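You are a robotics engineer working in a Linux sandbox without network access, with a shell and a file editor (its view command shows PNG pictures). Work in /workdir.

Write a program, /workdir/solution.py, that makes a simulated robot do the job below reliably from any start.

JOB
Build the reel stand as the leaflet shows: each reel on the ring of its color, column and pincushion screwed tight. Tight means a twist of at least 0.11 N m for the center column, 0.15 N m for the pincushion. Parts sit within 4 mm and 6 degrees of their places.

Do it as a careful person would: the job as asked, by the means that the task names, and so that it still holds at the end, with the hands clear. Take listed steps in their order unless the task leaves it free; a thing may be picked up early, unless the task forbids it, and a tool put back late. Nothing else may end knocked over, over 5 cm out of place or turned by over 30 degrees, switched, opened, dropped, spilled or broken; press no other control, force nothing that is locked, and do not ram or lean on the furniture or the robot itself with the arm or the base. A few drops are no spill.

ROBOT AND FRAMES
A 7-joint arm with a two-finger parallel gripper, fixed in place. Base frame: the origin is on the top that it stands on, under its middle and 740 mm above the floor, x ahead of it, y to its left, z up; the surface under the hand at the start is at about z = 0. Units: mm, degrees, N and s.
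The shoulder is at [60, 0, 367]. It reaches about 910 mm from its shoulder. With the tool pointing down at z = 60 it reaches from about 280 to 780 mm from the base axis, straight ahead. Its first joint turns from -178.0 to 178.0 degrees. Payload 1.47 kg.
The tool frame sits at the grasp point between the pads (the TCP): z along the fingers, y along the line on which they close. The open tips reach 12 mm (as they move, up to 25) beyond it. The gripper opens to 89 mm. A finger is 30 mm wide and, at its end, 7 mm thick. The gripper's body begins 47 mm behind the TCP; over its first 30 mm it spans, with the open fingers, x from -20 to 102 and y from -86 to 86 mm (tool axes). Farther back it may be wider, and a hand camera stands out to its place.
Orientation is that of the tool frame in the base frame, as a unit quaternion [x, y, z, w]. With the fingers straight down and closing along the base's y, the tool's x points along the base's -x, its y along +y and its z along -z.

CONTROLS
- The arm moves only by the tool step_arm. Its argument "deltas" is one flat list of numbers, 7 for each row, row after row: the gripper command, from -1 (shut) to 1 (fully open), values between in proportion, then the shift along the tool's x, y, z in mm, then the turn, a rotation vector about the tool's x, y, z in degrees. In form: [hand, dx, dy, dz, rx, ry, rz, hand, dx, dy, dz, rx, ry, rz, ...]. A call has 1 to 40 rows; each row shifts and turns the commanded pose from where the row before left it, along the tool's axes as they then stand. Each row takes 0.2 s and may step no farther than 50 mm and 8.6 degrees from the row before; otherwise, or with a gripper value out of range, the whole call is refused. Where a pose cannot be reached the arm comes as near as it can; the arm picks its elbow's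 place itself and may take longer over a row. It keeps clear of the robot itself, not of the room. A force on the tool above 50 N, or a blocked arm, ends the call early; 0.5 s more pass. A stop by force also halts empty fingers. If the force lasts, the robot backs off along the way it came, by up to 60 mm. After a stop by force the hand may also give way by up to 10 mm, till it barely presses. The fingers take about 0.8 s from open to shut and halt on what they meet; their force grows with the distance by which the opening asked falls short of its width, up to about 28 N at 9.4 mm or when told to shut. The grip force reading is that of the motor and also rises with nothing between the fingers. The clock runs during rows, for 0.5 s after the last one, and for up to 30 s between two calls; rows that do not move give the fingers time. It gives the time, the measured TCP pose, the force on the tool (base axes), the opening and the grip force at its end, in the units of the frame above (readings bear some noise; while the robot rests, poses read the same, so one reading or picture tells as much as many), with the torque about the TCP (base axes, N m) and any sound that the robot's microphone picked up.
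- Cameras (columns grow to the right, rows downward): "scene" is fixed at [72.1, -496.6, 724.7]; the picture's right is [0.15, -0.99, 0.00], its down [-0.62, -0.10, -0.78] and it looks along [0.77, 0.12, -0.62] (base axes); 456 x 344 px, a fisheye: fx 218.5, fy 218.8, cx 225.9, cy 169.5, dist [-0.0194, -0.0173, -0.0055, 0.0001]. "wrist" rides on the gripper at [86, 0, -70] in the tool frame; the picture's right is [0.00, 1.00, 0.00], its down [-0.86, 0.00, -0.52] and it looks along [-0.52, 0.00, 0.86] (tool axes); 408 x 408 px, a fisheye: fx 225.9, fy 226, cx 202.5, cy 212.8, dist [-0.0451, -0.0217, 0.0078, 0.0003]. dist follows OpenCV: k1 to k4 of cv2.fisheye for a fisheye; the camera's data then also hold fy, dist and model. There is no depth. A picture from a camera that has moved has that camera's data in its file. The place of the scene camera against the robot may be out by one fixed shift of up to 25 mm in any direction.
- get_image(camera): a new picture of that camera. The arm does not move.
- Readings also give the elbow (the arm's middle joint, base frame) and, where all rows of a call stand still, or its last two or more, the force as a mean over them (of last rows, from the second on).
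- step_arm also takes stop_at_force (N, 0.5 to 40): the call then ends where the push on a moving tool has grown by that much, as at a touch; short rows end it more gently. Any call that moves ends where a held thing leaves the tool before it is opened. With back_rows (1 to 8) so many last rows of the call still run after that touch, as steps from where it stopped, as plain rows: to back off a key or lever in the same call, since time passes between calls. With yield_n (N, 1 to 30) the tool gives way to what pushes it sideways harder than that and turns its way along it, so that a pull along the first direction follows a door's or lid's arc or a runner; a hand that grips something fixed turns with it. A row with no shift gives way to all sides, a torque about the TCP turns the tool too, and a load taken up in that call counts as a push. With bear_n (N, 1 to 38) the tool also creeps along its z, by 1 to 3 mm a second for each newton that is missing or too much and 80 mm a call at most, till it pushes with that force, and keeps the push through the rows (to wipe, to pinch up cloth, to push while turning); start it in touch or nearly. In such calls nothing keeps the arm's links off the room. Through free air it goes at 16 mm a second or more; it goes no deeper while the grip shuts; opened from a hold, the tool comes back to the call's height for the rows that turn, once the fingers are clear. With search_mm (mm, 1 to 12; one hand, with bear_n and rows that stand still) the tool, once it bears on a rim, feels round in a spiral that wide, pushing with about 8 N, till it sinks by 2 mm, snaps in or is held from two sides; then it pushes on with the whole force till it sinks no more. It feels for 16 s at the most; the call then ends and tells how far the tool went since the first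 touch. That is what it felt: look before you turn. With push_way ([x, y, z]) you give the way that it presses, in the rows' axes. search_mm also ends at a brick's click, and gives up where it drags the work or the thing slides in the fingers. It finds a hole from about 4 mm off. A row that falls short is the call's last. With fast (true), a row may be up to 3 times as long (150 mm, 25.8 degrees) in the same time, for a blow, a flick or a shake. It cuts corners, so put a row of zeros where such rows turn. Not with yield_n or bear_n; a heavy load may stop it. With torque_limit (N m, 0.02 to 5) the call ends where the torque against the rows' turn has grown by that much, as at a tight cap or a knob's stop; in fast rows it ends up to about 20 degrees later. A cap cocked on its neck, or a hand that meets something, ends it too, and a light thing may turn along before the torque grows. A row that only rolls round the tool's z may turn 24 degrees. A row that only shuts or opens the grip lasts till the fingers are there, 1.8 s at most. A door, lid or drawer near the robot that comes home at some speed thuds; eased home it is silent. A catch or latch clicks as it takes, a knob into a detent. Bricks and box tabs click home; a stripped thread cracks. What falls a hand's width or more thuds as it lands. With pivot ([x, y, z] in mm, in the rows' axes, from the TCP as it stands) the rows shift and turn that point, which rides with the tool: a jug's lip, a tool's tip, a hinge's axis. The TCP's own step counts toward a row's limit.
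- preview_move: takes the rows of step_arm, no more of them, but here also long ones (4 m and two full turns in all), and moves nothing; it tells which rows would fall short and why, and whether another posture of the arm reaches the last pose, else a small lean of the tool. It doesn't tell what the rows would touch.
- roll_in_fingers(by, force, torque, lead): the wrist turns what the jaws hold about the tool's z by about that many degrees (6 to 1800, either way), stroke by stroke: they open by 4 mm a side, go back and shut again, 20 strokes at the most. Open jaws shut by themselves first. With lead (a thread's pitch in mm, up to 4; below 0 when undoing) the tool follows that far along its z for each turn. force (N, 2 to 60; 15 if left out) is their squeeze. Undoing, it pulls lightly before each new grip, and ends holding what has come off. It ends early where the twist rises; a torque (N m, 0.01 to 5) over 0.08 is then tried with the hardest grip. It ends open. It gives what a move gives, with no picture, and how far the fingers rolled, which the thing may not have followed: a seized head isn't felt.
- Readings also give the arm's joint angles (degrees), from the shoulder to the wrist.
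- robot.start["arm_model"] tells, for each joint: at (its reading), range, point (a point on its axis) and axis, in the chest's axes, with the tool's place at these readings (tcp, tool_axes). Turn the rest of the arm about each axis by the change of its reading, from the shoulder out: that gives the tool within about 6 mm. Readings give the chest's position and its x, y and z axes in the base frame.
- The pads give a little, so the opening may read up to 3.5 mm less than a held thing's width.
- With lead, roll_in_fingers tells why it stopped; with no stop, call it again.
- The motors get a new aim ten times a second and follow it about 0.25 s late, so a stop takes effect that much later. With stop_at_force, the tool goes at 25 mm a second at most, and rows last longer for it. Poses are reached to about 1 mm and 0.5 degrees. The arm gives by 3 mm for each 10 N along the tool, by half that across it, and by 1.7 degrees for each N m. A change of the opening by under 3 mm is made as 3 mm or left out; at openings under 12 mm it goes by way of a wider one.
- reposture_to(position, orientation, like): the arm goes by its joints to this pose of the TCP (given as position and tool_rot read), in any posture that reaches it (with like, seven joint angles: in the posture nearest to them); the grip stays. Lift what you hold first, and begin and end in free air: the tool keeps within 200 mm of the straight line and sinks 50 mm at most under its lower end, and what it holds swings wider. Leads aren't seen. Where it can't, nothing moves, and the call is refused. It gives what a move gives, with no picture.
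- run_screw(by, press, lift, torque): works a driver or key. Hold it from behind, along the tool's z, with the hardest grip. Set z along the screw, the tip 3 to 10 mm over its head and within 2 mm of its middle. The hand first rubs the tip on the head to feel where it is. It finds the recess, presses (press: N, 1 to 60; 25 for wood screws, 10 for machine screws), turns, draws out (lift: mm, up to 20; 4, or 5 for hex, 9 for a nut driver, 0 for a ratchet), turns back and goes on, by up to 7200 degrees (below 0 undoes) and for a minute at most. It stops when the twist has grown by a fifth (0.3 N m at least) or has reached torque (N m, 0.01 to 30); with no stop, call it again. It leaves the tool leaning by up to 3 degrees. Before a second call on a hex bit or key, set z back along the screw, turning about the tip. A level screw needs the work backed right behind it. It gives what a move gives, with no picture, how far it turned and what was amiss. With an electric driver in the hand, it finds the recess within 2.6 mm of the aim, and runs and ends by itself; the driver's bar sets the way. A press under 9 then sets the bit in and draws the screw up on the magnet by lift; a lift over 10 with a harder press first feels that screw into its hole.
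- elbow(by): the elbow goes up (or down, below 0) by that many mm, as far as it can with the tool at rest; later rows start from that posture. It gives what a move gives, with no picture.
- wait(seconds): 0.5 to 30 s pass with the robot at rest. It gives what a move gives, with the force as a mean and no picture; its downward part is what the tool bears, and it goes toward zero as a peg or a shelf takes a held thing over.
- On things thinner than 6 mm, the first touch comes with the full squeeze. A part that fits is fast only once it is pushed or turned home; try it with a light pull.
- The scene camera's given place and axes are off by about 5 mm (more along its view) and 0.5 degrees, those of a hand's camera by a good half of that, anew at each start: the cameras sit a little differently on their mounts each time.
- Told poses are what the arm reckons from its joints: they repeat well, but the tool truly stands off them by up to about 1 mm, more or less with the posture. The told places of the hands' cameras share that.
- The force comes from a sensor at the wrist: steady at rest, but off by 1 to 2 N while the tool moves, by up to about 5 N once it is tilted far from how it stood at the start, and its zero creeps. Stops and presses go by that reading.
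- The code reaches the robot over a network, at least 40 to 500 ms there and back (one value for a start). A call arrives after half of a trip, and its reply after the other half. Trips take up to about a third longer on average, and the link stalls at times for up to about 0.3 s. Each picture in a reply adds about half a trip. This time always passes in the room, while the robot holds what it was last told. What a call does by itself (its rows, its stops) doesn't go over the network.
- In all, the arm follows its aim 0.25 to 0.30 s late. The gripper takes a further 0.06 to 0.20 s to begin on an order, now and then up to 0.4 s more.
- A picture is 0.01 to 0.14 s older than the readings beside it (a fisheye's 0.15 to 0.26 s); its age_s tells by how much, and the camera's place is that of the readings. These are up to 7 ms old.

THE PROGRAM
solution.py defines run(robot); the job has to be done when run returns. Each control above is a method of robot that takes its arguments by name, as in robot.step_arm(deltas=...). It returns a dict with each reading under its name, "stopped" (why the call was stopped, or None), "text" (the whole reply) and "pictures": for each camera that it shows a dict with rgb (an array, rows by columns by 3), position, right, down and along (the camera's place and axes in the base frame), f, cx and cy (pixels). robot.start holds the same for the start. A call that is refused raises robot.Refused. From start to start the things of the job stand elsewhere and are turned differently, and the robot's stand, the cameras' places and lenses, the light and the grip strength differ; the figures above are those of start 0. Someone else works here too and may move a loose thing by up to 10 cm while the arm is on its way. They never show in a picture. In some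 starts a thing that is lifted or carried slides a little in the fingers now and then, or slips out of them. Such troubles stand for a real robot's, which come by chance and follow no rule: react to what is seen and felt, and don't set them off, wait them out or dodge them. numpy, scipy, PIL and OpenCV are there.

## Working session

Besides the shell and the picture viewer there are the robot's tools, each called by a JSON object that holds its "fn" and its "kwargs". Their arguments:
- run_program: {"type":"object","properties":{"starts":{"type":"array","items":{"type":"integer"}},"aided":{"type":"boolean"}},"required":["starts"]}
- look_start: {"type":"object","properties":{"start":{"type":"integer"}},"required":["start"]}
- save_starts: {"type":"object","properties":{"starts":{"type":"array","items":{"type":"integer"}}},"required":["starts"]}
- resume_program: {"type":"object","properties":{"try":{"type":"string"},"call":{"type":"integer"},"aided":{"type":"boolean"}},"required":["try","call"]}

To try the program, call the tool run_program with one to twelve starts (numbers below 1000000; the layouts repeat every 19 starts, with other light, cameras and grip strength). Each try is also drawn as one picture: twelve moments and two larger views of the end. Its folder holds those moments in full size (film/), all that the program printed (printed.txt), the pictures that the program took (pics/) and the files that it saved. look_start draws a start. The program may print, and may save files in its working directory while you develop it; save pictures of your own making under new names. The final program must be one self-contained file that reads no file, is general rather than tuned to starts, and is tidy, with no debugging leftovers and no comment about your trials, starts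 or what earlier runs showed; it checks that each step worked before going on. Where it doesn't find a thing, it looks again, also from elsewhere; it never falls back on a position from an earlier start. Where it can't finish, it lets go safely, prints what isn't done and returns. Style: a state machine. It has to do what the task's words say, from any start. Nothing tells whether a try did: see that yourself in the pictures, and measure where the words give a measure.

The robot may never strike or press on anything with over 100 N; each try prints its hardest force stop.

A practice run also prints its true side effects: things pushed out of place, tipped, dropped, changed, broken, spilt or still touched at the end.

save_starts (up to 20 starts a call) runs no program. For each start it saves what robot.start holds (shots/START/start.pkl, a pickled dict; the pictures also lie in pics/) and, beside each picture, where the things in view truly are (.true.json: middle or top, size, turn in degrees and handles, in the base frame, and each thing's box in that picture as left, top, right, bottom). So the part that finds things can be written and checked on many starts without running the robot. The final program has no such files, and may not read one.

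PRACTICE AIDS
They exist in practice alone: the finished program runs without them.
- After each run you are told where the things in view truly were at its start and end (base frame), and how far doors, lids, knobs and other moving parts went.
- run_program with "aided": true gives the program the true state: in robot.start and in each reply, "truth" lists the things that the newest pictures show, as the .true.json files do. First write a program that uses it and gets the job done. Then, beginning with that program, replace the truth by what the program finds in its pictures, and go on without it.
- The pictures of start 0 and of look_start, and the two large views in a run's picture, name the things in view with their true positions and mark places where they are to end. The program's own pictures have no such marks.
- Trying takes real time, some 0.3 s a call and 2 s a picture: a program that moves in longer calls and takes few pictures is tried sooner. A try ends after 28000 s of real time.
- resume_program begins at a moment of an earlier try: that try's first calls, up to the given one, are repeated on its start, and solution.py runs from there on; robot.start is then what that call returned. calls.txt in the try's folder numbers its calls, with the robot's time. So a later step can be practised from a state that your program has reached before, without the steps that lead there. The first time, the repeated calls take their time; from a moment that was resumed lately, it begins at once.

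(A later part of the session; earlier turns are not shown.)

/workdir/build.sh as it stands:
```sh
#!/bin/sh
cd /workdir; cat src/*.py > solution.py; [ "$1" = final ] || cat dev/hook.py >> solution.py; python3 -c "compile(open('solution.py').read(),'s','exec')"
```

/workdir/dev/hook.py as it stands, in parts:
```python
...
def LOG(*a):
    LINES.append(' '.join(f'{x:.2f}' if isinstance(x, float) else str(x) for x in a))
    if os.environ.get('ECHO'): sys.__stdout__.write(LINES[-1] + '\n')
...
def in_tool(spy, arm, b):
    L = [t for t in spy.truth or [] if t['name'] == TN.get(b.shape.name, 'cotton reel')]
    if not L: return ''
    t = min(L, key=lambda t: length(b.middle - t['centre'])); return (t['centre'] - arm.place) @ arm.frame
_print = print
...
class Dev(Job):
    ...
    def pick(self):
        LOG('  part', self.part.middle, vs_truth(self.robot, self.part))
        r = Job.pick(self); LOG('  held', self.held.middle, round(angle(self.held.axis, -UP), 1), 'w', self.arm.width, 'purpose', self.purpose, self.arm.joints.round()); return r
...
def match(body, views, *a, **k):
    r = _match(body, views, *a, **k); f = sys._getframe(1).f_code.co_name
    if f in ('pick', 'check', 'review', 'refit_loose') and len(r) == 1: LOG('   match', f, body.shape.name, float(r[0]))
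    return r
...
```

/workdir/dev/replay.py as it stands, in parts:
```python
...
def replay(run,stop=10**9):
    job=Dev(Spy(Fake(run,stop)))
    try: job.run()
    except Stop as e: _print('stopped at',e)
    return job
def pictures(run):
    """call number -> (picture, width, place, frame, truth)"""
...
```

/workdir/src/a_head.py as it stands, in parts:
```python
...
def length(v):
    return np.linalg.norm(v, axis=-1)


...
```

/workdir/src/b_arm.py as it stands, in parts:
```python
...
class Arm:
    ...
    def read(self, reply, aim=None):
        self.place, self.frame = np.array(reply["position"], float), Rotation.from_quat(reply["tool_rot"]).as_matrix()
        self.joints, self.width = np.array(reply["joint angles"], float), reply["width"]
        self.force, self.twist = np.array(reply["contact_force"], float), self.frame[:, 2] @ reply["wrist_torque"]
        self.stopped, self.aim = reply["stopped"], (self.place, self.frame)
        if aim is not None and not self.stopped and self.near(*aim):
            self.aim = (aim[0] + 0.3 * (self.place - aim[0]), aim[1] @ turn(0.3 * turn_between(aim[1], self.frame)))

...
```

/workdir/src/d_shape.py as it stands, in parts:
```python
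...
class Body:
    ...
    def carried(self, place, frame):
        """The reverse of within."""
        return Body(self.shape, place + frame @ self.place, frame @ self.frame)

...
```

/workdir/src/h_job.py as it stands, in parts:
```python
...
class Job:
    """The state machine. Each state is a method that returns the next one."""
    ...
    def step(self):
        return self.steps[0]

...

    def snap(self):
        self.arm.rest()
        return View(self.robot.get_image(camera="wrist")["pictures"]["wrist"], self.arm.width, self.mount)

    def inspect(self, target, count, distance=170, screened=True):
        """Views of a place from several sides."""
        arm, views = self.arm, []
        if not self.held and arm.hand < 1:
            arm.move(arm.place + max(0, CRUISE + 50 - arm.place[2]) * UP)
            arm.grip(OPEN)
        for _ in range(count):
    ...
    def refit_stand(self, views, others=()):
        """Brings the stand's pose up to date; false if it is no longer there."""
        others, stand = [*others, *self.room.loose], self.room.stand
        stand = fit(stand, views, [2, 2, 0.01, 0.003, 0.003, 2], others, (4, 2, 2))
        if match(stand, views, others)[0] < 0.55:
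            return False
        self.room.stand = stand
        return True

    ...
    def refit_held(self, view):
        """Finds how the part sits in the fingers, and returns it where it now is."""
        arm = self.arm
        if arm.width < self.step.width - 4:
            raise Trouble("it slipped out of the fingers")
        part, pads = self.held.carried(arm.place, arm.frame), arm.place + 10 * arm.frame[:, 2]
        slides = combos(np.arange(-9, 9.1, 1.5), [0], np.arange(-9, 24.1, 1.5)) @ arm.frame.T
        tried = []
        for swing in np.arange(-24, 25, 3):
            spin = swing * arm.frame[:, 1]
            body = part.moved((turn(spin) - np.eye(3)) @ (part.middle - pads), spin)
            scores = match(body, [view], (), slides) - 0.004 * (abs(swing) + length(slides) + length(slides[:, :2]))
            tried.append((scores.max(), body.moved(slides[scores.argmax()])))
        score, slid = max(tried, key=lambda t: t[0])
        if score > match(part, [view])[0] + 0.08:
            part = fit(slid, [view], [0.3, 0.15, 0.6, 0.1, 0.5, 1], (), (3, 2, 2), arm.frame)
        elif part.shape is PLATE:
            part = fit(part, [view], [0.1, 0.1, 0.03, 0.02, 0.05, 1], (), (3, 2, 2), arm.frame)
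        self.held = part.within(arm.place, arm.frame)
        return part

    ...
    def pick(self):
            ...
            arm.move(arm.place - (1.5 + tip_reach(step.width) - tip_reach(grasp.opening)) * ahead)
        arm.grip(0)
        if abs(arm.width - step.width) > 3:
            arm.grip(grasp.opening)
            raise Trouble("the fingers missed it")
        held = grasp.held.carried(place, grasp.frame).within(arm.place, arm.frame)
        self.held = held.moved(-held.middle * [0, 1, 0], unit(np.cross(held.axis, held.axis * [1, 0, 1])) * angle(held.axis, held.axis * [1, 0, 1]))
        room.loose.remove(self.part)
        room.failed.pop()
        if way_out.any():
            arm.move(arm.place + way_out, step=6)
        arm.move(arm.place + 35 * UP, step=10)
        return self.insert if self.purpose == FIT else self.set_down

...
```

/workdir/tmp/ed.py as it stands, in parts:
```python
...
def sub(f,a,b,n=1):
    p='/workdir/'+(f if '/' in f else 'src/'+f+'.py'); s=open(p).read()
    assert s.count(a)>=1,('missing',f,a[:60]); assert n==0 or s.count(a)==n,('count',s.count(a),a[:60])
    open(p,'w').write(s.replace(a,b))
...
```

```bash
cd /workdir; cat src/c_view.py src/d_shape.py; cat dev/hook.py dev/replay.py dev/s.sh dev/l.sh tmp/ed.py
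```

```text
# ---------------------------------------------------------------- pictures

RED, GREEN, BLUE, BRASS, BROWN, PALE, DARK, WHITE, TABLE, PAPER = range(1, 11)


def sample(image, pixels):
    """Values of an image at pixel positions of any array shape; zero outside it."""
    flat = pixels.reshape(-1, 2)
    padded = np.zeros((len(flat) // 1024 + 1, 1024, 2), np.float32)
    padded.reshape(-1, 2)[:len(flat)] = flat
    values = cv2.remap(image, padded, None, cv2.INTER_LINEAR)
    return values.reshape(-1, *image.shape[2:])[:len(flat)].reshape(pixels.shape[:-1] + image.shape[2:])


def blur(image, sigma):
    return cv2.GaussianBlur(image, (0, 0), sigma)


def ramp(value, zero, one):
    return np.clip((value - zero) / (one - zero), 0, 1)


class View:
    """One picture of the wrist camera: its geometry, its colour tones and its edges."""

    def __init__(self, picture, opening, mount):
        self.told = np.array(picture["position"], float)
        self.told_frame = Rotation.from_matrix(np.array([picture[k] for k in ("right", "down", "along")]).T).as_matrix()
        self.focal, self.middle = np.array([picture["f"], picture["fy"]]), np.array([picture["cx"], picture["cy"]])
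        self.bend = [*picture["dist"][::-1], 1.0]
        self.rgb = picture["rgb"].astype(np.float32)
        self.remount(mount)
        self.usable = self.unblocked(opening, mount)
        smooth = blur(self.rgb, 0.8)
        grey = smooth.mean(2, keepdims=True)
        smooth, level = grey + 2 * (smooth - grey), blur(grey, 3)[..., None] + 12
        self.slope_x, self.slope_y = (np.gradient(smooth, axis=k) / level for k in (1, 0))
        xx, yy, xy = ((a * b).mean(2) for a, b in ((self.slope_x,) * 2, (self.slope_y,) * 2, (self.slope_x, self.slope_y)))
        self.grain = np.dstack([xx - yy, 2 * xy]) * (self.usable / (xx + yy + 0.035 ** 2))[..., None]
        self.soft_grain, self.tones = blur(self.grain, 1.0), self.find_tones()

    def find_tones(self):
        """How well each pixel matches each tone, with the table top as the white balance."""
        logs = np.log(blur(self.rgb, 0.6) + 4)
        u, v, grey = logs[..., 0] - logs[..., 1] - 0.135, logs[..., 2] - logs[..., 1] + 0.24, np.exp(logs.mean(2))
        table = (np.hypot(u, v) < 0.1) & (self.usable > 0)
        blue = logs[..., 2] - np.log(130)
        if table.sum() > 3000:
            u, v, blue = (layer - np.median(layer[table]) for layer in (u, v, blue))
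        red, brass = ramp(u + v / 2, 0.26, 0.42), ramp(-u - v, 0.05, 0.25) * ramp(u, -0.1, 0)
        glare = ramp(self.rgb[..., 0], 238, 250) * ramp(v, 0.19, 0.15)
        tones = {RED: red, GREEN: ramp(u, -0.1, -0.28) * ramp(v, 0.12, 0) * (1 - glare), BLUE: ramp(v - u / 2, 0.34, 0.46),
                 BRASS: brass, BROWN: ramp(u, 0.01, 0.08) * (1 - red) * (1 - brass), DARK: ramp(grey / blur(grey, 4), 0.8, 0.5),
                 PALE: np.maximum(ramp(np.hypot(u - 0.07, (v + 0.1) / 1.6), 0.17, 0.09), glare),
                 TABLE: np.maximum(ramp(np.hypot(u, v / 1.4), 0.12, 0.08), glare),
                 PAPER: np.maximum(ramp(np.hypot(u + 0.1, v - 0.2), 0.15, 0.1), ramp(self.rgb[..., 2], 220, 235)) * ramp(blue, -0.12, 0),
                 WHITE: ramp(np.hypot(u + 0.1, v - 0.2), 0.15, 0.08) * ramp(grey, 50, 85) * (1 - glare)}
        return {tone: (match * self.usable).astype(np.float32) for tone, match in tones.items()}

    def remount(self, mount):
        """Corrects the told pose by the camera's shift and turn on its mount."""
        self.eye, self.frame = self.told + self.told_frame @ mount[:3], self.told_frame @ turn(mount[3:])

    def offsets(self):
        return (np.dstack(np.indices(self.rgb.shape[:2])[::-1]) - self.middle) / self.focal

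    def unblocked(self, opening, mount):
        """Where the picture shows neither the hand nor the rim of the lens."""
        mask = (length(self.offsets()) < 1.02).astype(np.float32)
        for block in hand_blocks(opening)[:10]:
            rays = ((block_points(block, 10) - CAMERA) @ CAMERA_FRAME - mount[:3]) @ turn(mount[3:])
            cv2.fillConvexPoly(mask, cv2.convexHull(self.lens(rays).round().astype(np.int32)), 0.0)
        return cv2.erode(mask, np.ones((5, 5)), borderValue=0)

    def cut_out(self, screens):
        """Makes the view blind where it shows one of these boxes."""
        offsets, thetas = self.offsets(), np.linspace(0, 1.4, 50)
        theta = np.interp(length(offsets), thetas * np.polyval(self.bend, thetas ** 2), thetas)[..., None]
        far = self.eye + 1500 * np.dstack([unit(offsets) * np.sin(theta), np.cos(theta)]) @ self.frame.T
        hidden = cv2.dilate(np.any([screen.hides(far, self.eye) for screen in screens], 0).astype(np.uint8), np.ones((3, 3)))
        for layer in (self.usable, self.grain, self.soft_grain, *self.tones.values()):
            layer[hidden > 0] = 0
        return self

    def pixels(self, points):
        return self.lens((points - self.eye) @ self.frame)

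    def lens(self, rays):
        off = np.hypot(rays[..., 0], rays[..., 1]) + 1e-9
        theta = np.minimum(np.arctan2(off, rays[..., 2]), 1.4)
        return rays[..., :2] * (theta * np.polyval(self.bend, theta ** 2) / off)[..., None] * self.focal + self.middle

    def shows(self, points):
        return sample(self.usable, self.pixels(points)) > 0.9

    def trace(self, points, tangents):
        """Pixels of points on a curve, and the curve's normals in the picture."""
        pixels = self.pixels(points)
        return pixels, unit(self.pixels(points + 0.1 * tangents) - pixels)[..., ::-1] * [1, -1]

    def pixel_rates(self, points):
        """How the pixels of these points move for a step along x, y and z."""
        return self.pixels(points[..., None, :] + 0.5 * np.eye(3)) - self.pixels(points[..., None, :] - 0.5 * np.eye(3))

    def nearest_edges(self, pixels, normals, reach):
        """Offsets along the normals to the edges near these pixels, and a weight for each."""
        steps = np.arange(-reach - 2, reach + 2.1, 0.5)
        spots = pixels[:, None] + steps[:, None] * normals[:, None]
        sx, sy, nx, ny = sample(self.slope_x, spots), sample(self.slope_y, spots), *normals.T[:, :, None, None]
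        across, along = length(sx * nx + sy * ny), length(sx * ny - sy * nx)
        strength = np.maximum(across - 0.7 * along, 0) * sample(self.usable, spots)
        crest = (across >= np.roll(across, 1, 1)) & (across >= np.roll(across, -1, 1)) & (abs(steps) <= reach)
        best = (crest * np.sqrt(strength) * np.exp(-(steps / reach) ** 2)).argmax(1)[:, None]
        peak = np.take_along_axis(strength * crest, best, 1)
        hump = np.maximum(strength - 0.6 * peak, 0) * (abs(steps - steps[best]) < 1.6) + 1e-9
        return (hump * steps).sum(1) / hump.sum(1), peak[:, 0] ** 2 / (peak[:, 0] ** 2 + 0.07 ** 2)


# ---------------------------------------------------------------- shapes

class Shape:
    """A turned part. Its profile runs from the middle of the bottom to the middle of the top, as rows of
    radius, height and the tone of the face that begins there. Discs are flat marks: x, y, height, radius, tone.
    The cue is the spot that shows best: tone, place and size. Rests are the ways it may lie: tilt, number of
    directions and heights of what it may lie on. A match above sure needs no second guess. Fold tells how often
    its marks repeat in one turn."""

    def __init__(self, name, profile, cue, rests, sure, discs=(), fold=0):
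        self.name, self.cue, self.rests, self.sure, self.fold = name, cue, rests, sure, fold
        corners, tones = np.array([row[:2] for row in profile], float), [row[2] for row in profile]
        self.corners, (self.radius, self.height) = corners, corners.max(0)
        runs = np.diff(corners, axis=0)
        normals = unit(runs[:, ::-1] * [1, -1])
        rims, sides, spots = [], [], []
        for k, (radius, height) in enumerate(corners[:-1]):
            if radius > 0:
                ways = self.around(radius)
                sharp = angle(normals[k - 1], normals[k]) > 50 or tones[k - 1] != tones[k]
                rims += [(radius * w + height * UP, np.cross(UP, w), *(n[0] * w + n[1] * UP for n in normals[k - 1:k + 1]),
                          sharp * UP) for w in ways]
            count = int(abs(runs[k, 1]) / 3.5)
            sides += [(*(corners[k] + runs[k] * (i + 0.5) / count), *normals[k]) for i in range(count)]
            count = int(length(runs[k]) / 9) + 1
            for r, h in corners[k] + np.outer((np.arange(count) + 0.5) / count, runs[k]) if tones[k] else ():
                spots += [(r * w + h * UP, normals[k, 0] * w + normals[k, 1] * UP, tones[k]) for w in self.around(r / 2.5)]
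        for x, y, height, radius, tone in discs:
            centre = np.array([x, y, height])
            rims += [(centre + radius * w, np.cross(UP, w), UP, UP, UP) for w in self.around(radius)]
            spots += [(centre + share * radius * w, UP, tone) for w in self.around(radius / 2.5) for share in (0.5, 0.87) if tone]
        self.rims, self.sides = np.array(rims), np.array(sides).reshape(-1, 4)
        self.spots, self.spot_tones = np.array([s[:2] for s in spots]), np.array([s[2] for s in spots])
        section = np.vstack([corners, corners[::-1] * [-1, 1]]).astype(np.float32)
        self.gaps = np.array([[-cv2.pointPolygonTest(section, (r, h), True) for r in np.arange(0, self.radius + 20, 0.5)]
                              for h in np.arange(-20, self.height + 20, 0.5)], np.float32)

    @staticmethod
    def around(radius):
        return heading(np.linspace(0, 360, int(np.clip(1.8 * radius, 10, 60)), endpoint=False))

    def gap(self, points):
        """Distance of points (own frame) from the surface, below zero inside."""
        at = np.stack([np.hypot(points[..., 0], points[..., 1]), points[..., 2] + 20], -1)
        near = np.clip(at, 0, (np.array(self.gaps.shape[::-1]) - 1.01) / 2)
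        return sample(self.gaps, 2 * near) + length(at - near)

    def outline(self, eye):
        """Points and tangents of the edges that face an eye (all in the own frame)."""
        points, tangents, before, after, sharp = self.rims.swapaxes(0, 1)
        first, second = (((eye - points) * n).sum(1) > 0 for n in (before, after))
        keep = (first != second) | (first & (sharp[:, 2] > 0))
        points, tangents = [points[keep]], [tangents[keep]]
        r, h, outward, upward = self.sides.T
        cosine = (r - upward * (eye[2] - h) / outward) / (np.hypot(*eye[:2]) + 1e-9)
        r, h, outward, upward, cosine = np.c_[self.sides, cosine][abs(cosine) < 1].T[..., None]
        for side in (-1, 1):
            ways = heading(bearing(eye) + side * np.degrees(np.arccos(cosine[:, 0])))
            points.append(r * ways + h * UP)
            tangents.append(outward * UP - upward * ways)
        return np.vstack(points), np.vstack(tangents)


class Body:
    """A shape at a pose: place is the middle of its bottom, the frame's z its axis."""

    def __init__(self, shape, place, frame=np.eye(3)):
        self.shape, self.place, self.frame, self.axis = shape, np.array(place, float), frame, frame[:, 2]
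        self.middle, self.top = self.at(shape.height / 2), self.at(shape.height)
        self.tilt, self.reach = angle(self.axis, UP), np.hypot(shape.radius, shape.height / 2)
        self.lowest = self.place[2] + (shape.corners @ [-np.hypot(*self.axis[:2]), self.axis[2]]).min()

    def at(self, height):
        return self.place + height * self.axis

    def moved(self, shift, spin=np.zeros(3)):
        frame = turn(spin) @ self.frame
        return Body(self.shape, self.middle + shift - self.shape.height / 2 * frame[:, 2], frame)

    def within(self, place, frame):
        """This body's pose in the axes of another frame."""
        return Body(self.shape, (self.place - place) @ frame, frame.T @ self.frame)

    def carried(self, place, frame):
        """The reverse of within."""
        return Body(self.shape, place + frame @ self.place, frame @ self.frame)

    def gap(self, points):
        return self.shape.gap((points - self.place) @ self.frame)

    def hides(self, points, eye):
        """Which points this body covers as seen from an eye."""
        rays, reach = unit(eye - points), self.reach
        closest = ((self.middle - points) * rays).sum(1)
        hidden = (length(points + closest[:, None] * rays - self.middle) < reach) & (closest > -reach)
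        steps = np.maximum(closest[hidden, None] - reach, 1.0) + np.arange(0, 2 * reach, 3.0)
        hidden[hidden] = (self.gap(points[hidden, None] + steps[..., None] * rays[hidden, None]) < -0.3).any(1)
        return hidden

    def in_sight(self, view, points, others):
        keep = view.shows(points)
        for body in (self, *others):
            keep[keep] = ~body.hides(points[keep], view.eye)
        return keep

    def outline(self, view, others=()):
        """Points and tangents of the edges that a view should show."""
        points, tangents = (p @ self.frame.T for p in self.shape.outline((view.eye - self.place) @ self.frame))
        keep = self.in_sight(view, points + self.place, others)
        return points[keep] + self.place, tangents[keep]

    def surface(self, view, others=()):
        """Points and tones of the faces that a view should show."""
        points, normals = self.shape.spots.swapaxes(0, 1) @ self.frame.T
        points = points + self.place
        keep = (unit(view.eye - points) * normals).sum(1) > 0.25
        keep[keep] = self.in_sight(view, points[keep], others)
        return points[keep], self.shape.spot_tones[keep]


class Stand:
    """The foot and the parts on it, seen and moved as one body."""

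    def __init__(self, parts):
        self.parts, self.foot, self.shape, self.middle = parts, parts[0], parts[0].shape, parts[0].middle

    def moved(self, shift, spin=np.zeros(3)):
        rotation = turn(spin)
        return Stand([Body(p.shape, self.middle + shift + rotation @ (p.place - self.middle), rotation @ p.frame)
                      for p in self.parts])

    def gather(self, method, view, others):
        found = [method(p, view, [b for b in (*self.parts, *others) if b is not p]) for p in self.parts]
        return [np.concatenate(column) for column in zip(*found)]

    def outline(self, view, others=()):
        return self.gather(Body.outline, view, others)

    def surface(self, view, others=()):
        return self.gather(Body.surface, view, others)


def fit(body, views, slack, others=(), reaches=(5, 3, 2, 2), axes=np.eye(3)):
    """Shifts and turns a body till its outline lies on the edges in the views. Slack tells how far it may
    well go: three shifts and three turns, along the given axes."""
    start, total, scale = body, np.zeros(6), np.kron(np.eye(2), axes) * slack
    for reach in reaches:
        rates, offsets, weights = [], [], []
        for view in views:
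            points, tangents = body.outline(view, others)
            pixels, normals = view.trace(points, tangents)
            offset, weight = view.nearest_edges(pixels, normals, reach)
            rate = (view.pixel_rates(points) * normals[:, None]).sum(2)
            rates.append(np.hstack([rate, np.radians(np.cross(points - body.middle, rate))]) @ scale)
            offsets.append(offset)
            weights.append(weight)
        rates, offsets, weights, step = np.vstack(rates), np.hstack(offsets), np.hstack(weights), np.zeros(6)
        for width in (reach, reach / 2, reach / 3, reach / 4):
            trust = rates.T * weights / (1 + ((offsets - rates @ step) / width) ** 2)
            step = np.linalg.solve(trust @ rates + np.eye(6), trust @ offsets - total)
        total += step
        body = start.moved(*(scale @ total).reshape(2, 3))
    return body


def calibrate(foot, views, mount):
    """Finds how the camera sits on its mount, and the foot's pose, from views of the foot from several sides."""
    for reach in (9, 6, 3, 2):
        edges = []
        for view in views:
            points, tangents = foot.outline(view)
            flat = (points[:, 2] > foot.top[2] - 0.5) & (length(points - foot.top) < 70)
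            pixels, normals = view.trace(points[flat], tangents[flat])
            offset, weight = view.nearest_edges(pixels, normals, reach)
            edges.append((points[flat] - foot.place, pixels + offset[:, None] * normals, normals * weight[:, None]))

        def misses(x):
            found = [x[:6] / [4, 4, 4, 1, 1, 1]]
            for view, (points, pixels, normals) in zip(views, edges):
                view.remount(x[:6])
                found.append(((view.pixels(foot.place + [*x[6:8], 0] + points @ turn(x[8] * UP).T) - pixels) * normals).sum(1))
            return np.hstack(found)

        x = least_squares(misses, np.r_[mount, 0, 0, 0], loss="soft_l1", f_scale=reach / 6, diff_step=None).x
        mount, foot, error = x[:6], foot.moved([*x[6:8], 0], x[8] * UP), np.median(abs(misses(x)))
    return mount, foot, error




# ================= dev hook =================
import pickle, time, traceback, sys, os
np.set_printoptions(precision=1, suppress=True, linewidth=200)
class Spy:
    def __init__(s, robot):
        s.r, s.start, s.Refused, s.rec, s.truth, s.t, s.n = robot, robot.start, robot.Refused, [], robot.start.get('truth'), 0, 0
    def __getattr__(s, name):
        f = getattr(s.r, name)
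        def call(**k):
            try: o = f(**k)
            except s.Refused as e:
                s.rec.append((name, str(e))); LOG('   REFUSED', name, str(e)[:80]); raise
            s.n += 1; s.t = o.get('t', s.t); r = dict(o)
            if o.get('pictures'):
                s.truth = o.get('truth'); r['pictures'] = {c: dict(p, rgb=cv2.imencode('.png', p['rgb'])[1]) for c, p in o['pictures'].items()}
            if o.get('stopped'): LOG('   stop', name, o['stopped'][:70], np.array(o['position']), np.array(o['contact_force']), np.round(o['wrist_torque'], 2).tolist(), o['width'])
            for l in o.get('text', '').split('\n'):
                if 'sound' in l or 'heard' in l or 'rolled' in l: LOG('   ', l[:160])
            s.rec.append((name, r)); return o
        return call
LINES = []
def LOG(*a):
    LINES.append(' '.join(f'{x:.2f}' if isinstance(x, float) else str(x) for x in a))
    if os.environ.get('ECHO'): sys.__stdout__.write(LINES[-1] + '\n')
TN = {'foot': 'stand foot', 'centre column': 'center column', 'rod': 'brass rod', 'thimble': 'thimble', 'top plate': 'top plate', 'pincushion': 'pincushion'}
def vs_truth(spy, b):
    L = [t for t in spy.truth or [] if t['name'] == TN.get(b.shape.name, 'cotton reel')]
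    if not L: return ''
    c = b.middle + 7.5 * UP * (b.shape is FOOT); t = min(L, key=lambda t: length(c - t['centre']))
    return f"T{c - t['centre']} tilt {b.tilt:.0f}/{t['tilt']}"
def in_tool(spy, arm, b):
    L = [t for t in spy.truth or [] if t['name'] == TN.get(b.shape.name, 'cotton reel')]
    if not L: return ''
    t = min(L, key=lambda t: length(b.middle - t['centre'])); return (t['centre'] - arm.place) @ arm.frame
_print = print
def print(*a):
    LOG('##', *a)
    if 'in place' not in str(a[0]): _print(*a)
class Dev(Job):
    def run(self):
        state = self.find_foot
        while state:
            LOG(f'[{self.robot.n} {self.robot.t:.0f}s]', state.__name__, self.steps[0].name if self.steps else '')
            try: state = state()
            except (Trouble, self.robot.Refused) as trouble: state = self.note(trouble)
    def measure_foot(self):
        r = Job.measure_foot(self); LOG('  mount', np.round(self.mount, 2).tolist(), len(self.views), vs_truth(self.robot, self.room.stand.foot), [(l.front, round(l.yaw)) for l in self.room.screens[1:]]); return r
    def survey(self):
        r = Job.survey(self); LOG('  loose', [(b.shape.name[:4], b.middle.round().astype(int).tolist(), round(b.tilt)) for b in self.room.loose]); return r
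    def pick(self):
        LOG('  part', self.part.middle, vs_truth(self.robot, self.part))
        r = Job.pick(self); LOG('  held', self.held.middle, round(angle(self.held.axis, -UP), 1), 'w', self.arm.width, 'purpose', self.purpose, self.arm.joints.round()); return r
    def refit_held(self, view):
        h = self.held; p = Job.refit_held(self, view)
        LOG('  inhand', self.held.middle - h.middle, turn_between(np.eye(3), self.held.frame @ h.frame.T), 'm', float(match(p, [view])[0]), vs_truth(self.robot, p), 'true in tool', in_tool(self.robot, self.arm, p)); return p
    def refit_stand(self, views, others=()):
        s = self.room.stand; ok = Job.refit_stand(self, views, others); n = self.room.stand
        LOG('  stand', (n.middle - s.middle)[:2], round(turn_between(s.foot.frame, n.foot.frame)[2], 1), 'm', float(match(n, views, [*others, *self.room.loose])[0]), ok, vs_truth(self.robot, n.foot)); return ok
    def refit_rods(self, views, others=()):
        Job.refit_rods(self, views, others); R = [r for r in self.room.stand.parts if r.shape is ROD]
        if R: LOG('  rods', *[f'{(r.top - r.place)[:2]} {vs_truth(self.robot, r)}' for r in R])
    def lower(self, goal, mouth):
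        a = Job.lower(self, goal, mouth); LOG('  lower: mouth', mouth[:2], 'above', float(a)); return a
    def let_go(self):
        LOG('  letgo', self.held.carried(self.arm.place, self.arm.frame).place if self.held else '', self.arm.joints.round()); Job.let_go(self)
_find = find
def find(shape, *a, **k):
    r = _find(shape, *a, **k); LOG('   find', shape.name, [(round(float(s), 2), b.middle.round().astype(int).tolist(), round(b.tilt)) for s, b in r[:3]]); return r
_match = match
def match(body, views, *a, **k):
    r = _match(body, views, *a, **k); f = sys._getframe(1).f_code.co_name
    if f in ('pick', 'check', 'review', 'refit_loose') and len(r) == 1: LOG('   match', f, body.shape.name, float(r[0]))
    return r
def run(robot):
    spy = Spy(robot); t0 = time.process_time()
    try: Dev(spy).run()
    except Exception:
        LOG(traceback.format_exc()); _print(traceback.format_exc()[-700:])
    LOG('cpu', round(time.process_time() - t0))
    if not os.environ.get('REPLAY'):
        open('log.txt', 'w').write('\n'.join(LINES) + '\n'); pickle.dump((robot.start, spy.rec), open('rec.pkl', 'wb'))
"""replay(run) runs the current source on the recorded replies; stop=call number raises Stop and returns the job."""
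import sys,os,glob,pickle; os.environ['REPLAY']='1'
sys.path.insert(0,'/workdir/dev'); from mont import mont
exec(''.join(open(f).read() for f in sorted(glob.glob('/workdir/src/*.py'))+['/workdir/dev/hook.py']))
exec(open('/workdir/dev/data.py').read().split("def draw")[1].split("NAMES")[0].join(["def draw",""]))
class Stop(BaseException): pass
class Fake:
    class Refused(Exception): pass
    def __init__(s,run,stop=10**9):
        s.start,s.rec=pickle.load(open(glob.glob(f'/workdir/runs/{run}*/rec.pkl')[0],'rb')); s.k=0; s.n=0; s.stop=stop
    def __getattr__(s,name):
        def call(**k):
            if s.n>=s.stop or s.k>=len(s.rec) or s.rec[s.k][0]!=name: raise Stop(f'{s.n} {name}')
            r=s.rec[s.k][1]; s.k+=1
            if isinstance(r,str): raise s.Refused(r)
            s.n+=1
            if r.get('pictures'): r=dict(r,pictures={c:dict(p,rgb=cv2.imdecode(p['rgb'],1)) for c,p in r['pictures'].items()})
            return r
        return call
def replay(run,stop=10**9):
    job=Dev(Spy(Fake(run,stop)))
    try: job.run()
    except Stop as e: _print('stopped at',e)
    return job
def pictures(run):
    """call number -> (picture, width, place, frame, truth)"""
    f=Fake(run); out={}; n=0; last=f.start
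    for name,r in f.rec:
        if isinstance(r,str): continue
        n+=1
        if 'width' in r: last=r
        if r.get('pictures'):
            p=r['pictures']['wrist']; out[n]=(dict(p,rgb=cv2.imdecode(p['rgb'],1)),last['width'],np.array(last['position']),Rotation.from_quat(last['tool_rot']).as_matrix(),r.get('truth'))
    return out
def mount_of(run):
    return np.array(eval([l for l in open(glob.glob(f'/workdir/runs/{run}*/log.txt')[0]) if 'mount' in l][-1].split('mount')[1].split(']')[0]+']'))
#!/bin/sh
# short view of a run's log
for r in "$@"; do for f in /workdir/runs/$r*/log.txt; do echo "== $f" | cut -d/ -f4
grep -E "^##|REFUSED|Trace|Error|cpu|heard|sound|purpose [12]|passed its|blocked|leav" $f | grep -v "mouth.*above -\?[0-3]\.[0-9]*$" | sed 's/ mm and / /; s/ degrees off//; s/: in place,/ ok/; s/rod for the/rod/; s/^## //; s/  */ /g' | cut -c1-110 | uniq -c | sed 's/^ *1 //; s/^ *//' | tr '\n' ';'; echo; done; done
#!/bin/sh
# l.sh run pattern lines
awk "/$2/{p=1} p" /workdir/runs/$1*/log.txt | grep -v "match refit_loose" | sed 's/: the force on the tool changed by as much as was aske\?d\?//; s/stop step_arm stopped in/stop/; s/-0\. /0 /g; s/0\. /0 /g; s/-\?0\.\]/0]/g; s/  */ /g; s/true in tool/tt/' | cut -c1-150 | head -${3:-30}
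import sys
def sub(f,a,b,n=1):
    p='/workdir/'+(f if '/' in f else 'src/'+f+'.py'); s=open(p).read()
    assert s.count(a)>=1,('missing',f,a[:60]); assert n==0 or s.count(a)==n,('count',s.count(a),a[:60])
    open(p,'w').write(s.replace(a,b))
def between(f,a,z,b):
    p='/workdir/'+(f if '/' in f else 'src/'+f+'.py'); s=open(p).read()
    i=s.index(a); j=s.index(z,i+len(a)); open(p,'w').write(s[:i]+b+s[j:])
```

```bash
cd /workdir; export OMP_NUM_THREADS=1 OPENBLAS_NUM_THREADS=1; cat > tmp/t6.py <<'E'
exec(open('/workdir/dev/replay.py').read())
P=pictures('019_start4'); k=sorted(P)[60]
for t in P[k][4]: _print(t)
E
python3 tmp/t6.py; dev/l.sh 019_start4 "begin_step pincushion" 60
```

```text
{'name': 'brass rod', 'centre': [295.0, -260.0, 54.0], 'size': [6.0, 6.0, 87.0], 'yaw': 79.0, 'tilt': 0, 'foot_top_z': [10.0, 97.0]}
{'name': 'cotton reel', 'centre': [601.0, -181.0, 23.0], 'size': [35.0, 33.0, 46.0], 'yaw': 60.0, 'tilt': 0, 'foot_top_z': [0.0, 46.0]}
{'name': 'brass rod', 'centre': [365.0, -259.0, 54.0], 'size': [6.0, 6.0, 87.0], 'yaw': -1.0, 'tilt': 0, 'foot_top_z': [10.0, 97.0]}
{'name': 'cotton reel', 'centre': [330.0, -321.0, 49.0], 'size': [35.0, 33.0, 46.0], 'yaw': -144.0, 'tilt': 0, 'foot_top_z': [26.0, 72.0]}
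{'name': 'brass rod', 'centre': [330.0, -320.0, 54.0], 'size': [6.0, 6.0, 87.0], 'yaw': 49.0, 'tilt': 0, 'foot_top_z': [10.0, 97.0]}
{'name': 'cotton reel', 'centre': [693.0, -283.0, 17.0], 'size': [35.0, 33.0, 46.0], 'yaw': 98.0, 'tilt': 90, 'foot_top_z': [-7.0, 40.0]}
{'name': 'top plate', 'centre': [56.0, -296.0, 26.0], 'size': [108.0, 106.0, 18.0], 'yaw': -178.0, 'tilt': 0, 'foot_top_z': [17.0, 35.0]}
{'name': 'thimble', 'centre': [104.0, -223.0, 19.0], 'size': [20.0, 19.0, 22.0], 'yaw': 2.0, 'tilt': 0, 'foot_top_z': [8.0, 31.0]}
{'name': 'center column', 'centre': [330.0, -280.0, 71.0], 'size': [27.0, 26.0, 90.0], 'yaw': -85.0, 'tilt': 0, 'foot_top_z': [26.0, 116.0]}
{'name': 'pincushion', 'centre': [170.0, -248.0, 31.0], 'size': [56.0, 56.0, 45.0], 'yaw': 2.0, 'tilt': 0, 'foot_top_z': [8.0, 53.0]}
{'name': 'stand foot', 'centre': [330.0, -280.0, 21.0], 'size': [172.0, 172.0, 41.0], 'yaw': 180.0, 'tilt': 0, 'foot_top_z': [0.0, 41.0]}
{'name': 'top parts board', 'centre': [101.0, -295.0, 9.0], 'size': [220.0, 180.0, 17.0], 'yaw': -178.0, 'tilt': 0, 'foot_top_z': [0.0, 17.0]}
{'name': 'reel board', 'centre': [569.0, -297.0, 16.0], 'size': [190.0, 150.0, 32.0], 'yaw': 179.0, 'tilt': 0, 'foot_top_z': [0.0, 32.0]}
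{'name': 'stand leaflet', 'centre': [125.0, -539.0, 133.0], 'size': [420.0, 193.0, 265.0], 'yaw': -180.0, 'tilt': 0, 'foot_top_z': [0.0, 265.0]}
{'name': 'small neck band', 'centre': [647.0, -450.0, 2.0], 'corners': [[733.0, -418.0, 1.0], [568.0, -415.0, 1.0], [568.0, -484.0, 2.0], [733.0, -484.0, 1.0]], 'top_z': 3.0, 'own_corners': [[568.0, -415.0, 1.0], [567.0, -481.0, 1.0], [568.0, -484.0, 2.0], [568.0, -418.0, 3.0]], 'lies_open': 0.56}
[867 1230s] begin_step pincushion
[867 1230s] locate pincushion
 stand [0 0.4] -0.20 m 0.87 True T[-0.7 1.2 -0.4] tilt 0/0
 find pincushion [(0.89, [169, -245, 31], 0)]
[876 1239s] pick pincushion
 part [ 169. -245.3 30.5] T[-1. 2.7 -0.5] tilt 0/0
 match pick pincushion 0.84
 held [-0.2 0 6.3] 0.10 w 55.20 purpose 0 [-64. 6. -2. 169. 3. 5. -85.]
[887 1257s] insert pincushion
 inhand [-2.6 0 0.2] [ 0 -3.1 0 ] m 0.87 T[-4. -0.5 -0.6] tilt 3/0 tt [1.2 0.7 5.9]
 stand [ 0.4 -0.4] 0.90 m 0.65 True T[-0.3 0.9 -0.4] tilt 0/0
 inhand [ 0 0 0] [0 0 0] m 0.87 T[-3.7 -0.2 -1. ] tilt 0/3 tt [0.9 0.9 5.8]
 stand [0.3 0.2] 0.20 m 0.68 True T[ 0 1. -0.4] tilt 0/0
## pincushion: it sits askew in the fingers
[895 1266s] recover pincushion
[897 1268s] insert pincushion
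 inhand [ 0 0 0] [ 0 0 0] m 0.87 T[-4. -0.2 -0.6] tilt 0/3 tt [1.2 0.3 6.2]
 stand [-0.4 -0.2] -0.40 m 0.68 True T[-0.4 0.8 -0.4] tilt 0/0
 inhand [ 0 0 0] [0 0 0] m 0.88 T[-4.5 0 -0.4] tilt 0/3 tt [1.7 0.6 6.4]
 stand [0.4 0.3] -0.20 m 0.67 True T[ 0 1.1 -0.4] tilt 0/0
## pincushion: it sits askew in the fingers
[904 1274s] recover pincushion
[906 1277s] set_down pincushion
 inhand [ 0 0 0] [0 0 0] m 0.88 T[-4.3 -0.6 -0.4] tilt 0/3 tt [ 1.6 -0.1 6.4]
 inhand [0 0 0] [0 0 0] m 0.87 T[-4.3 -0.1 0 ] tilt 0/3 tt [ 1.5 -0.3 6.8]
 stop row 20 [ 492.1 -179.3 29.7] [-0.1 -0.1 0.2] [-0.01, 0.01, 0.02] 55.20
 letgo [ 489.6 -179.1 1.2] [-24. 34. 1. 130 1. 13. -21.]
[919 1296s] locate pincushion
 stand [-0.7 -0.5] 0.10 m 0.84 True T[-0.7 0.6 -0.4] tilt 0/0
 find pincushion [(0.9, [494, -179, 23], 0)]
[932 1311s] pick pincushion
 part [ 493.7 -178.7 22.5] T[-1.3 0.3 -0.5] tilt 0/0
 match pick pincushion 0.93
 held [-0.6 0 6.9] 0.00 w 54.80 purpose 0 [-21. 29. -1. 128. 1. 23. 52.]
[943 1329s] insert pincushion
 inhand [-1.5 0 -0.1] [ 0 -0.4 0 ] m 0.89 T[-1.3 3.4 -0.8] tilt 0/0 tt [ 1.4 -0.3 6. ]
 stand [ 0.2 0 ] -0.20 m 0.86 True T[-0.6 0.6 -0.4] tilt 0/0
 inhand [0 0 0] [ 0 0 0] m 0.89 T[-1.5 2.8 -0.1] tilt 0/0 tt [ 1. -0.7 6.7]
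 stand [-0.2 0.1] 0.20 m 0.88 True T[-0.7 0.6 -0.4] tilt 0/0
 stop row 8 [ 329.8 -281.9 145.3] [-0.2 0.2 0.5] [-0.02, -0.03, 0.03] 54.80
 lower: mouth [0 0] above 4.52
 inhand [ 0 0 0] [ 0 0 0] m 0.89 T[-2.1 3.6 -0.5] tilt 0/0 tt [ 1.9 -1. 6.3]
 stand [0.2 0.2] -0.20 m 0.88 True T[-0.5 0.8 -0.4] tilt 0/0
 stop row 8 [ 329.9 -281.6 145.3] [-0.4 0.2 0.2] [-0.02, -0.07, 0.02] 54.80
 lower: mouth [0 0] above 4.52
 inhand [0 0 0] [ 0 0 0] m 0.87 T[-1.6 2.5 -0.5] tilt 0/0 tt [ 0.6 -1. 6.3]
 stand [-0.2 0 ] -0.10 m 0.87 True T[-0.7 0.8 -0.4] tilt 0/0
 inhand [0 0 0] [ 0 0 0] m 0.90 T[-1.6 3.1 -0.4] tilt 0/1 tt [ 1.3 -0.7 6.4]
 stand [ 0 -0.1] 0.40 m 0.87 True T[-0.7 0.7 -0.4] tilt 0/0
 stop row 8 [ 331.5 -281.3 145.3] [-0.3 0.4 0.3] [-0.06, -0.05, 0.02] 54.80
 lower: mouth [1.6 0 ] above 4.52
 inhand [0 0 0] [0 0 0] m 0.89 T[-1.4 2.6 -0.5] tilt 0/0 tt [ 0.8 -0.6 6.3]
 stand [ 0.2 -0.2] -0.00 m 0.87 True T[-0.5 0.5 -0.4] tilt 0/0
 inhand [0 0 0] [0 0 0] m 0.88 T[-1.9 3. -0.6] tilt 0/1 tt [ 1.3 -1.1 6.2]
 stand [-0.1 0.1] -0.30 m 0.87 True T[-0.6 0.6 -0.4] tilt 0/0
 stop row 8 [ 329. -280.7 144.7] [-0.1 0.8 0.2] [-0.02, 0.0, 0.02] 54.80
 lower: mouth [-1.3 0.9] above 3.92
 inhand [0 0 0] [ 0 0 0] m 0.89 T[-1.7 2.6 0.3] tilt 0/0 tt [ 0.7 -1. 7.1]
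 stand [0.1 0.1] 0.20 m 0.87 True T[-0.5 0.7 -0.4] tilt 0/0
 inhand [0 0 0] [0 0 0] m 0.88 T[-1.2 3.1 0.1] tilt 0/1 tt [ 1.2 -0.3 6.9]
```

```bash
cd /workdir/tmp; cat > e1.py <<'E'
from ed import *
sub('h_job',"if match(stand, views, others)[0] < 0.55:","if match(stand, views, others)[0] < 0.42:")
sub('h_job',"if score > match(part, [view])[0] + 0.08:","if score > match(part, [view])[0] + 0.25:")
sub('h_job',"""        room.failed.pop()
""","""        room.failed.pop()
        self.snap()
""")
sub('dev/hook.py',"""        r = Job.pick(self); LOG(""","""        r = Job.pick(self); self.tt0 = in_tool(self.robot, self.arm0, self.held.carried(self.arm0.place, self.arm0.frame)); self.h0 = self.held
        HELD.append((self.n0, self.step.name, self.held.place, self.held.frame, self.mount, 0)); LOG('  tt0', self.tt0); LOG(""")
sub('dev/hook.py',"""    def refit_held(self, view):
        h = self.held; p = Job.refit_held(self, view)
""","""    def snap(self):
        v = Job.snap(self); self.arm0 = copy.copy(self.arm); self.n0 = self.robot.n
        if self.held and sys._getframe(1).f_code.co_name != 'pick' and self.robot.truth:
            HELD.append((self.n0, self.step.name, self.h0.place, self.h0.frame, self.mount, 1))
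            tt = in_tool(self.robot, self.arm, self.held.carried(self.arm.place, self.arm.frame))
            if len(tt) and len(self.tt0) and length(tt - self.tt0) > 2.2: LOG('## SLID', tt - self.tt0, 'at', self.n0); self.tt0 = tt
        return v
    def refit_held(self, view):
        h = self.held; p = Job.refit_held(self, view)
""")
sub('dev/hook.py',"import pickle, time,","HELD = []\nimport copy, pickle, time,")
sub('dev/hook.py',"pickle.dump((robot.start, spy.rec), open('rec.pkl', 'wb'))","pickle.dump((robot.start, spy.rec), open('rec.pkl', 'wb')); pickle.dump(HELD, open('held.pkl', 'wb'))")
sub('dev/hook.py',"""    LOG('##', *a)
    if 'in place' not in str(a[0]): _print(*a)""","""    LOG('##', *a)
    if 'Not done' in str(a[0]) or 'built' in str(a[0]): _print(*a)""")
E
python3 e1.py; cd ..; ./build.sh; df -h /workdir | tail -1; du -sh runs
```

```text
/dev/vda        252G  3.1G   79G   4% /
1006M	runs
```

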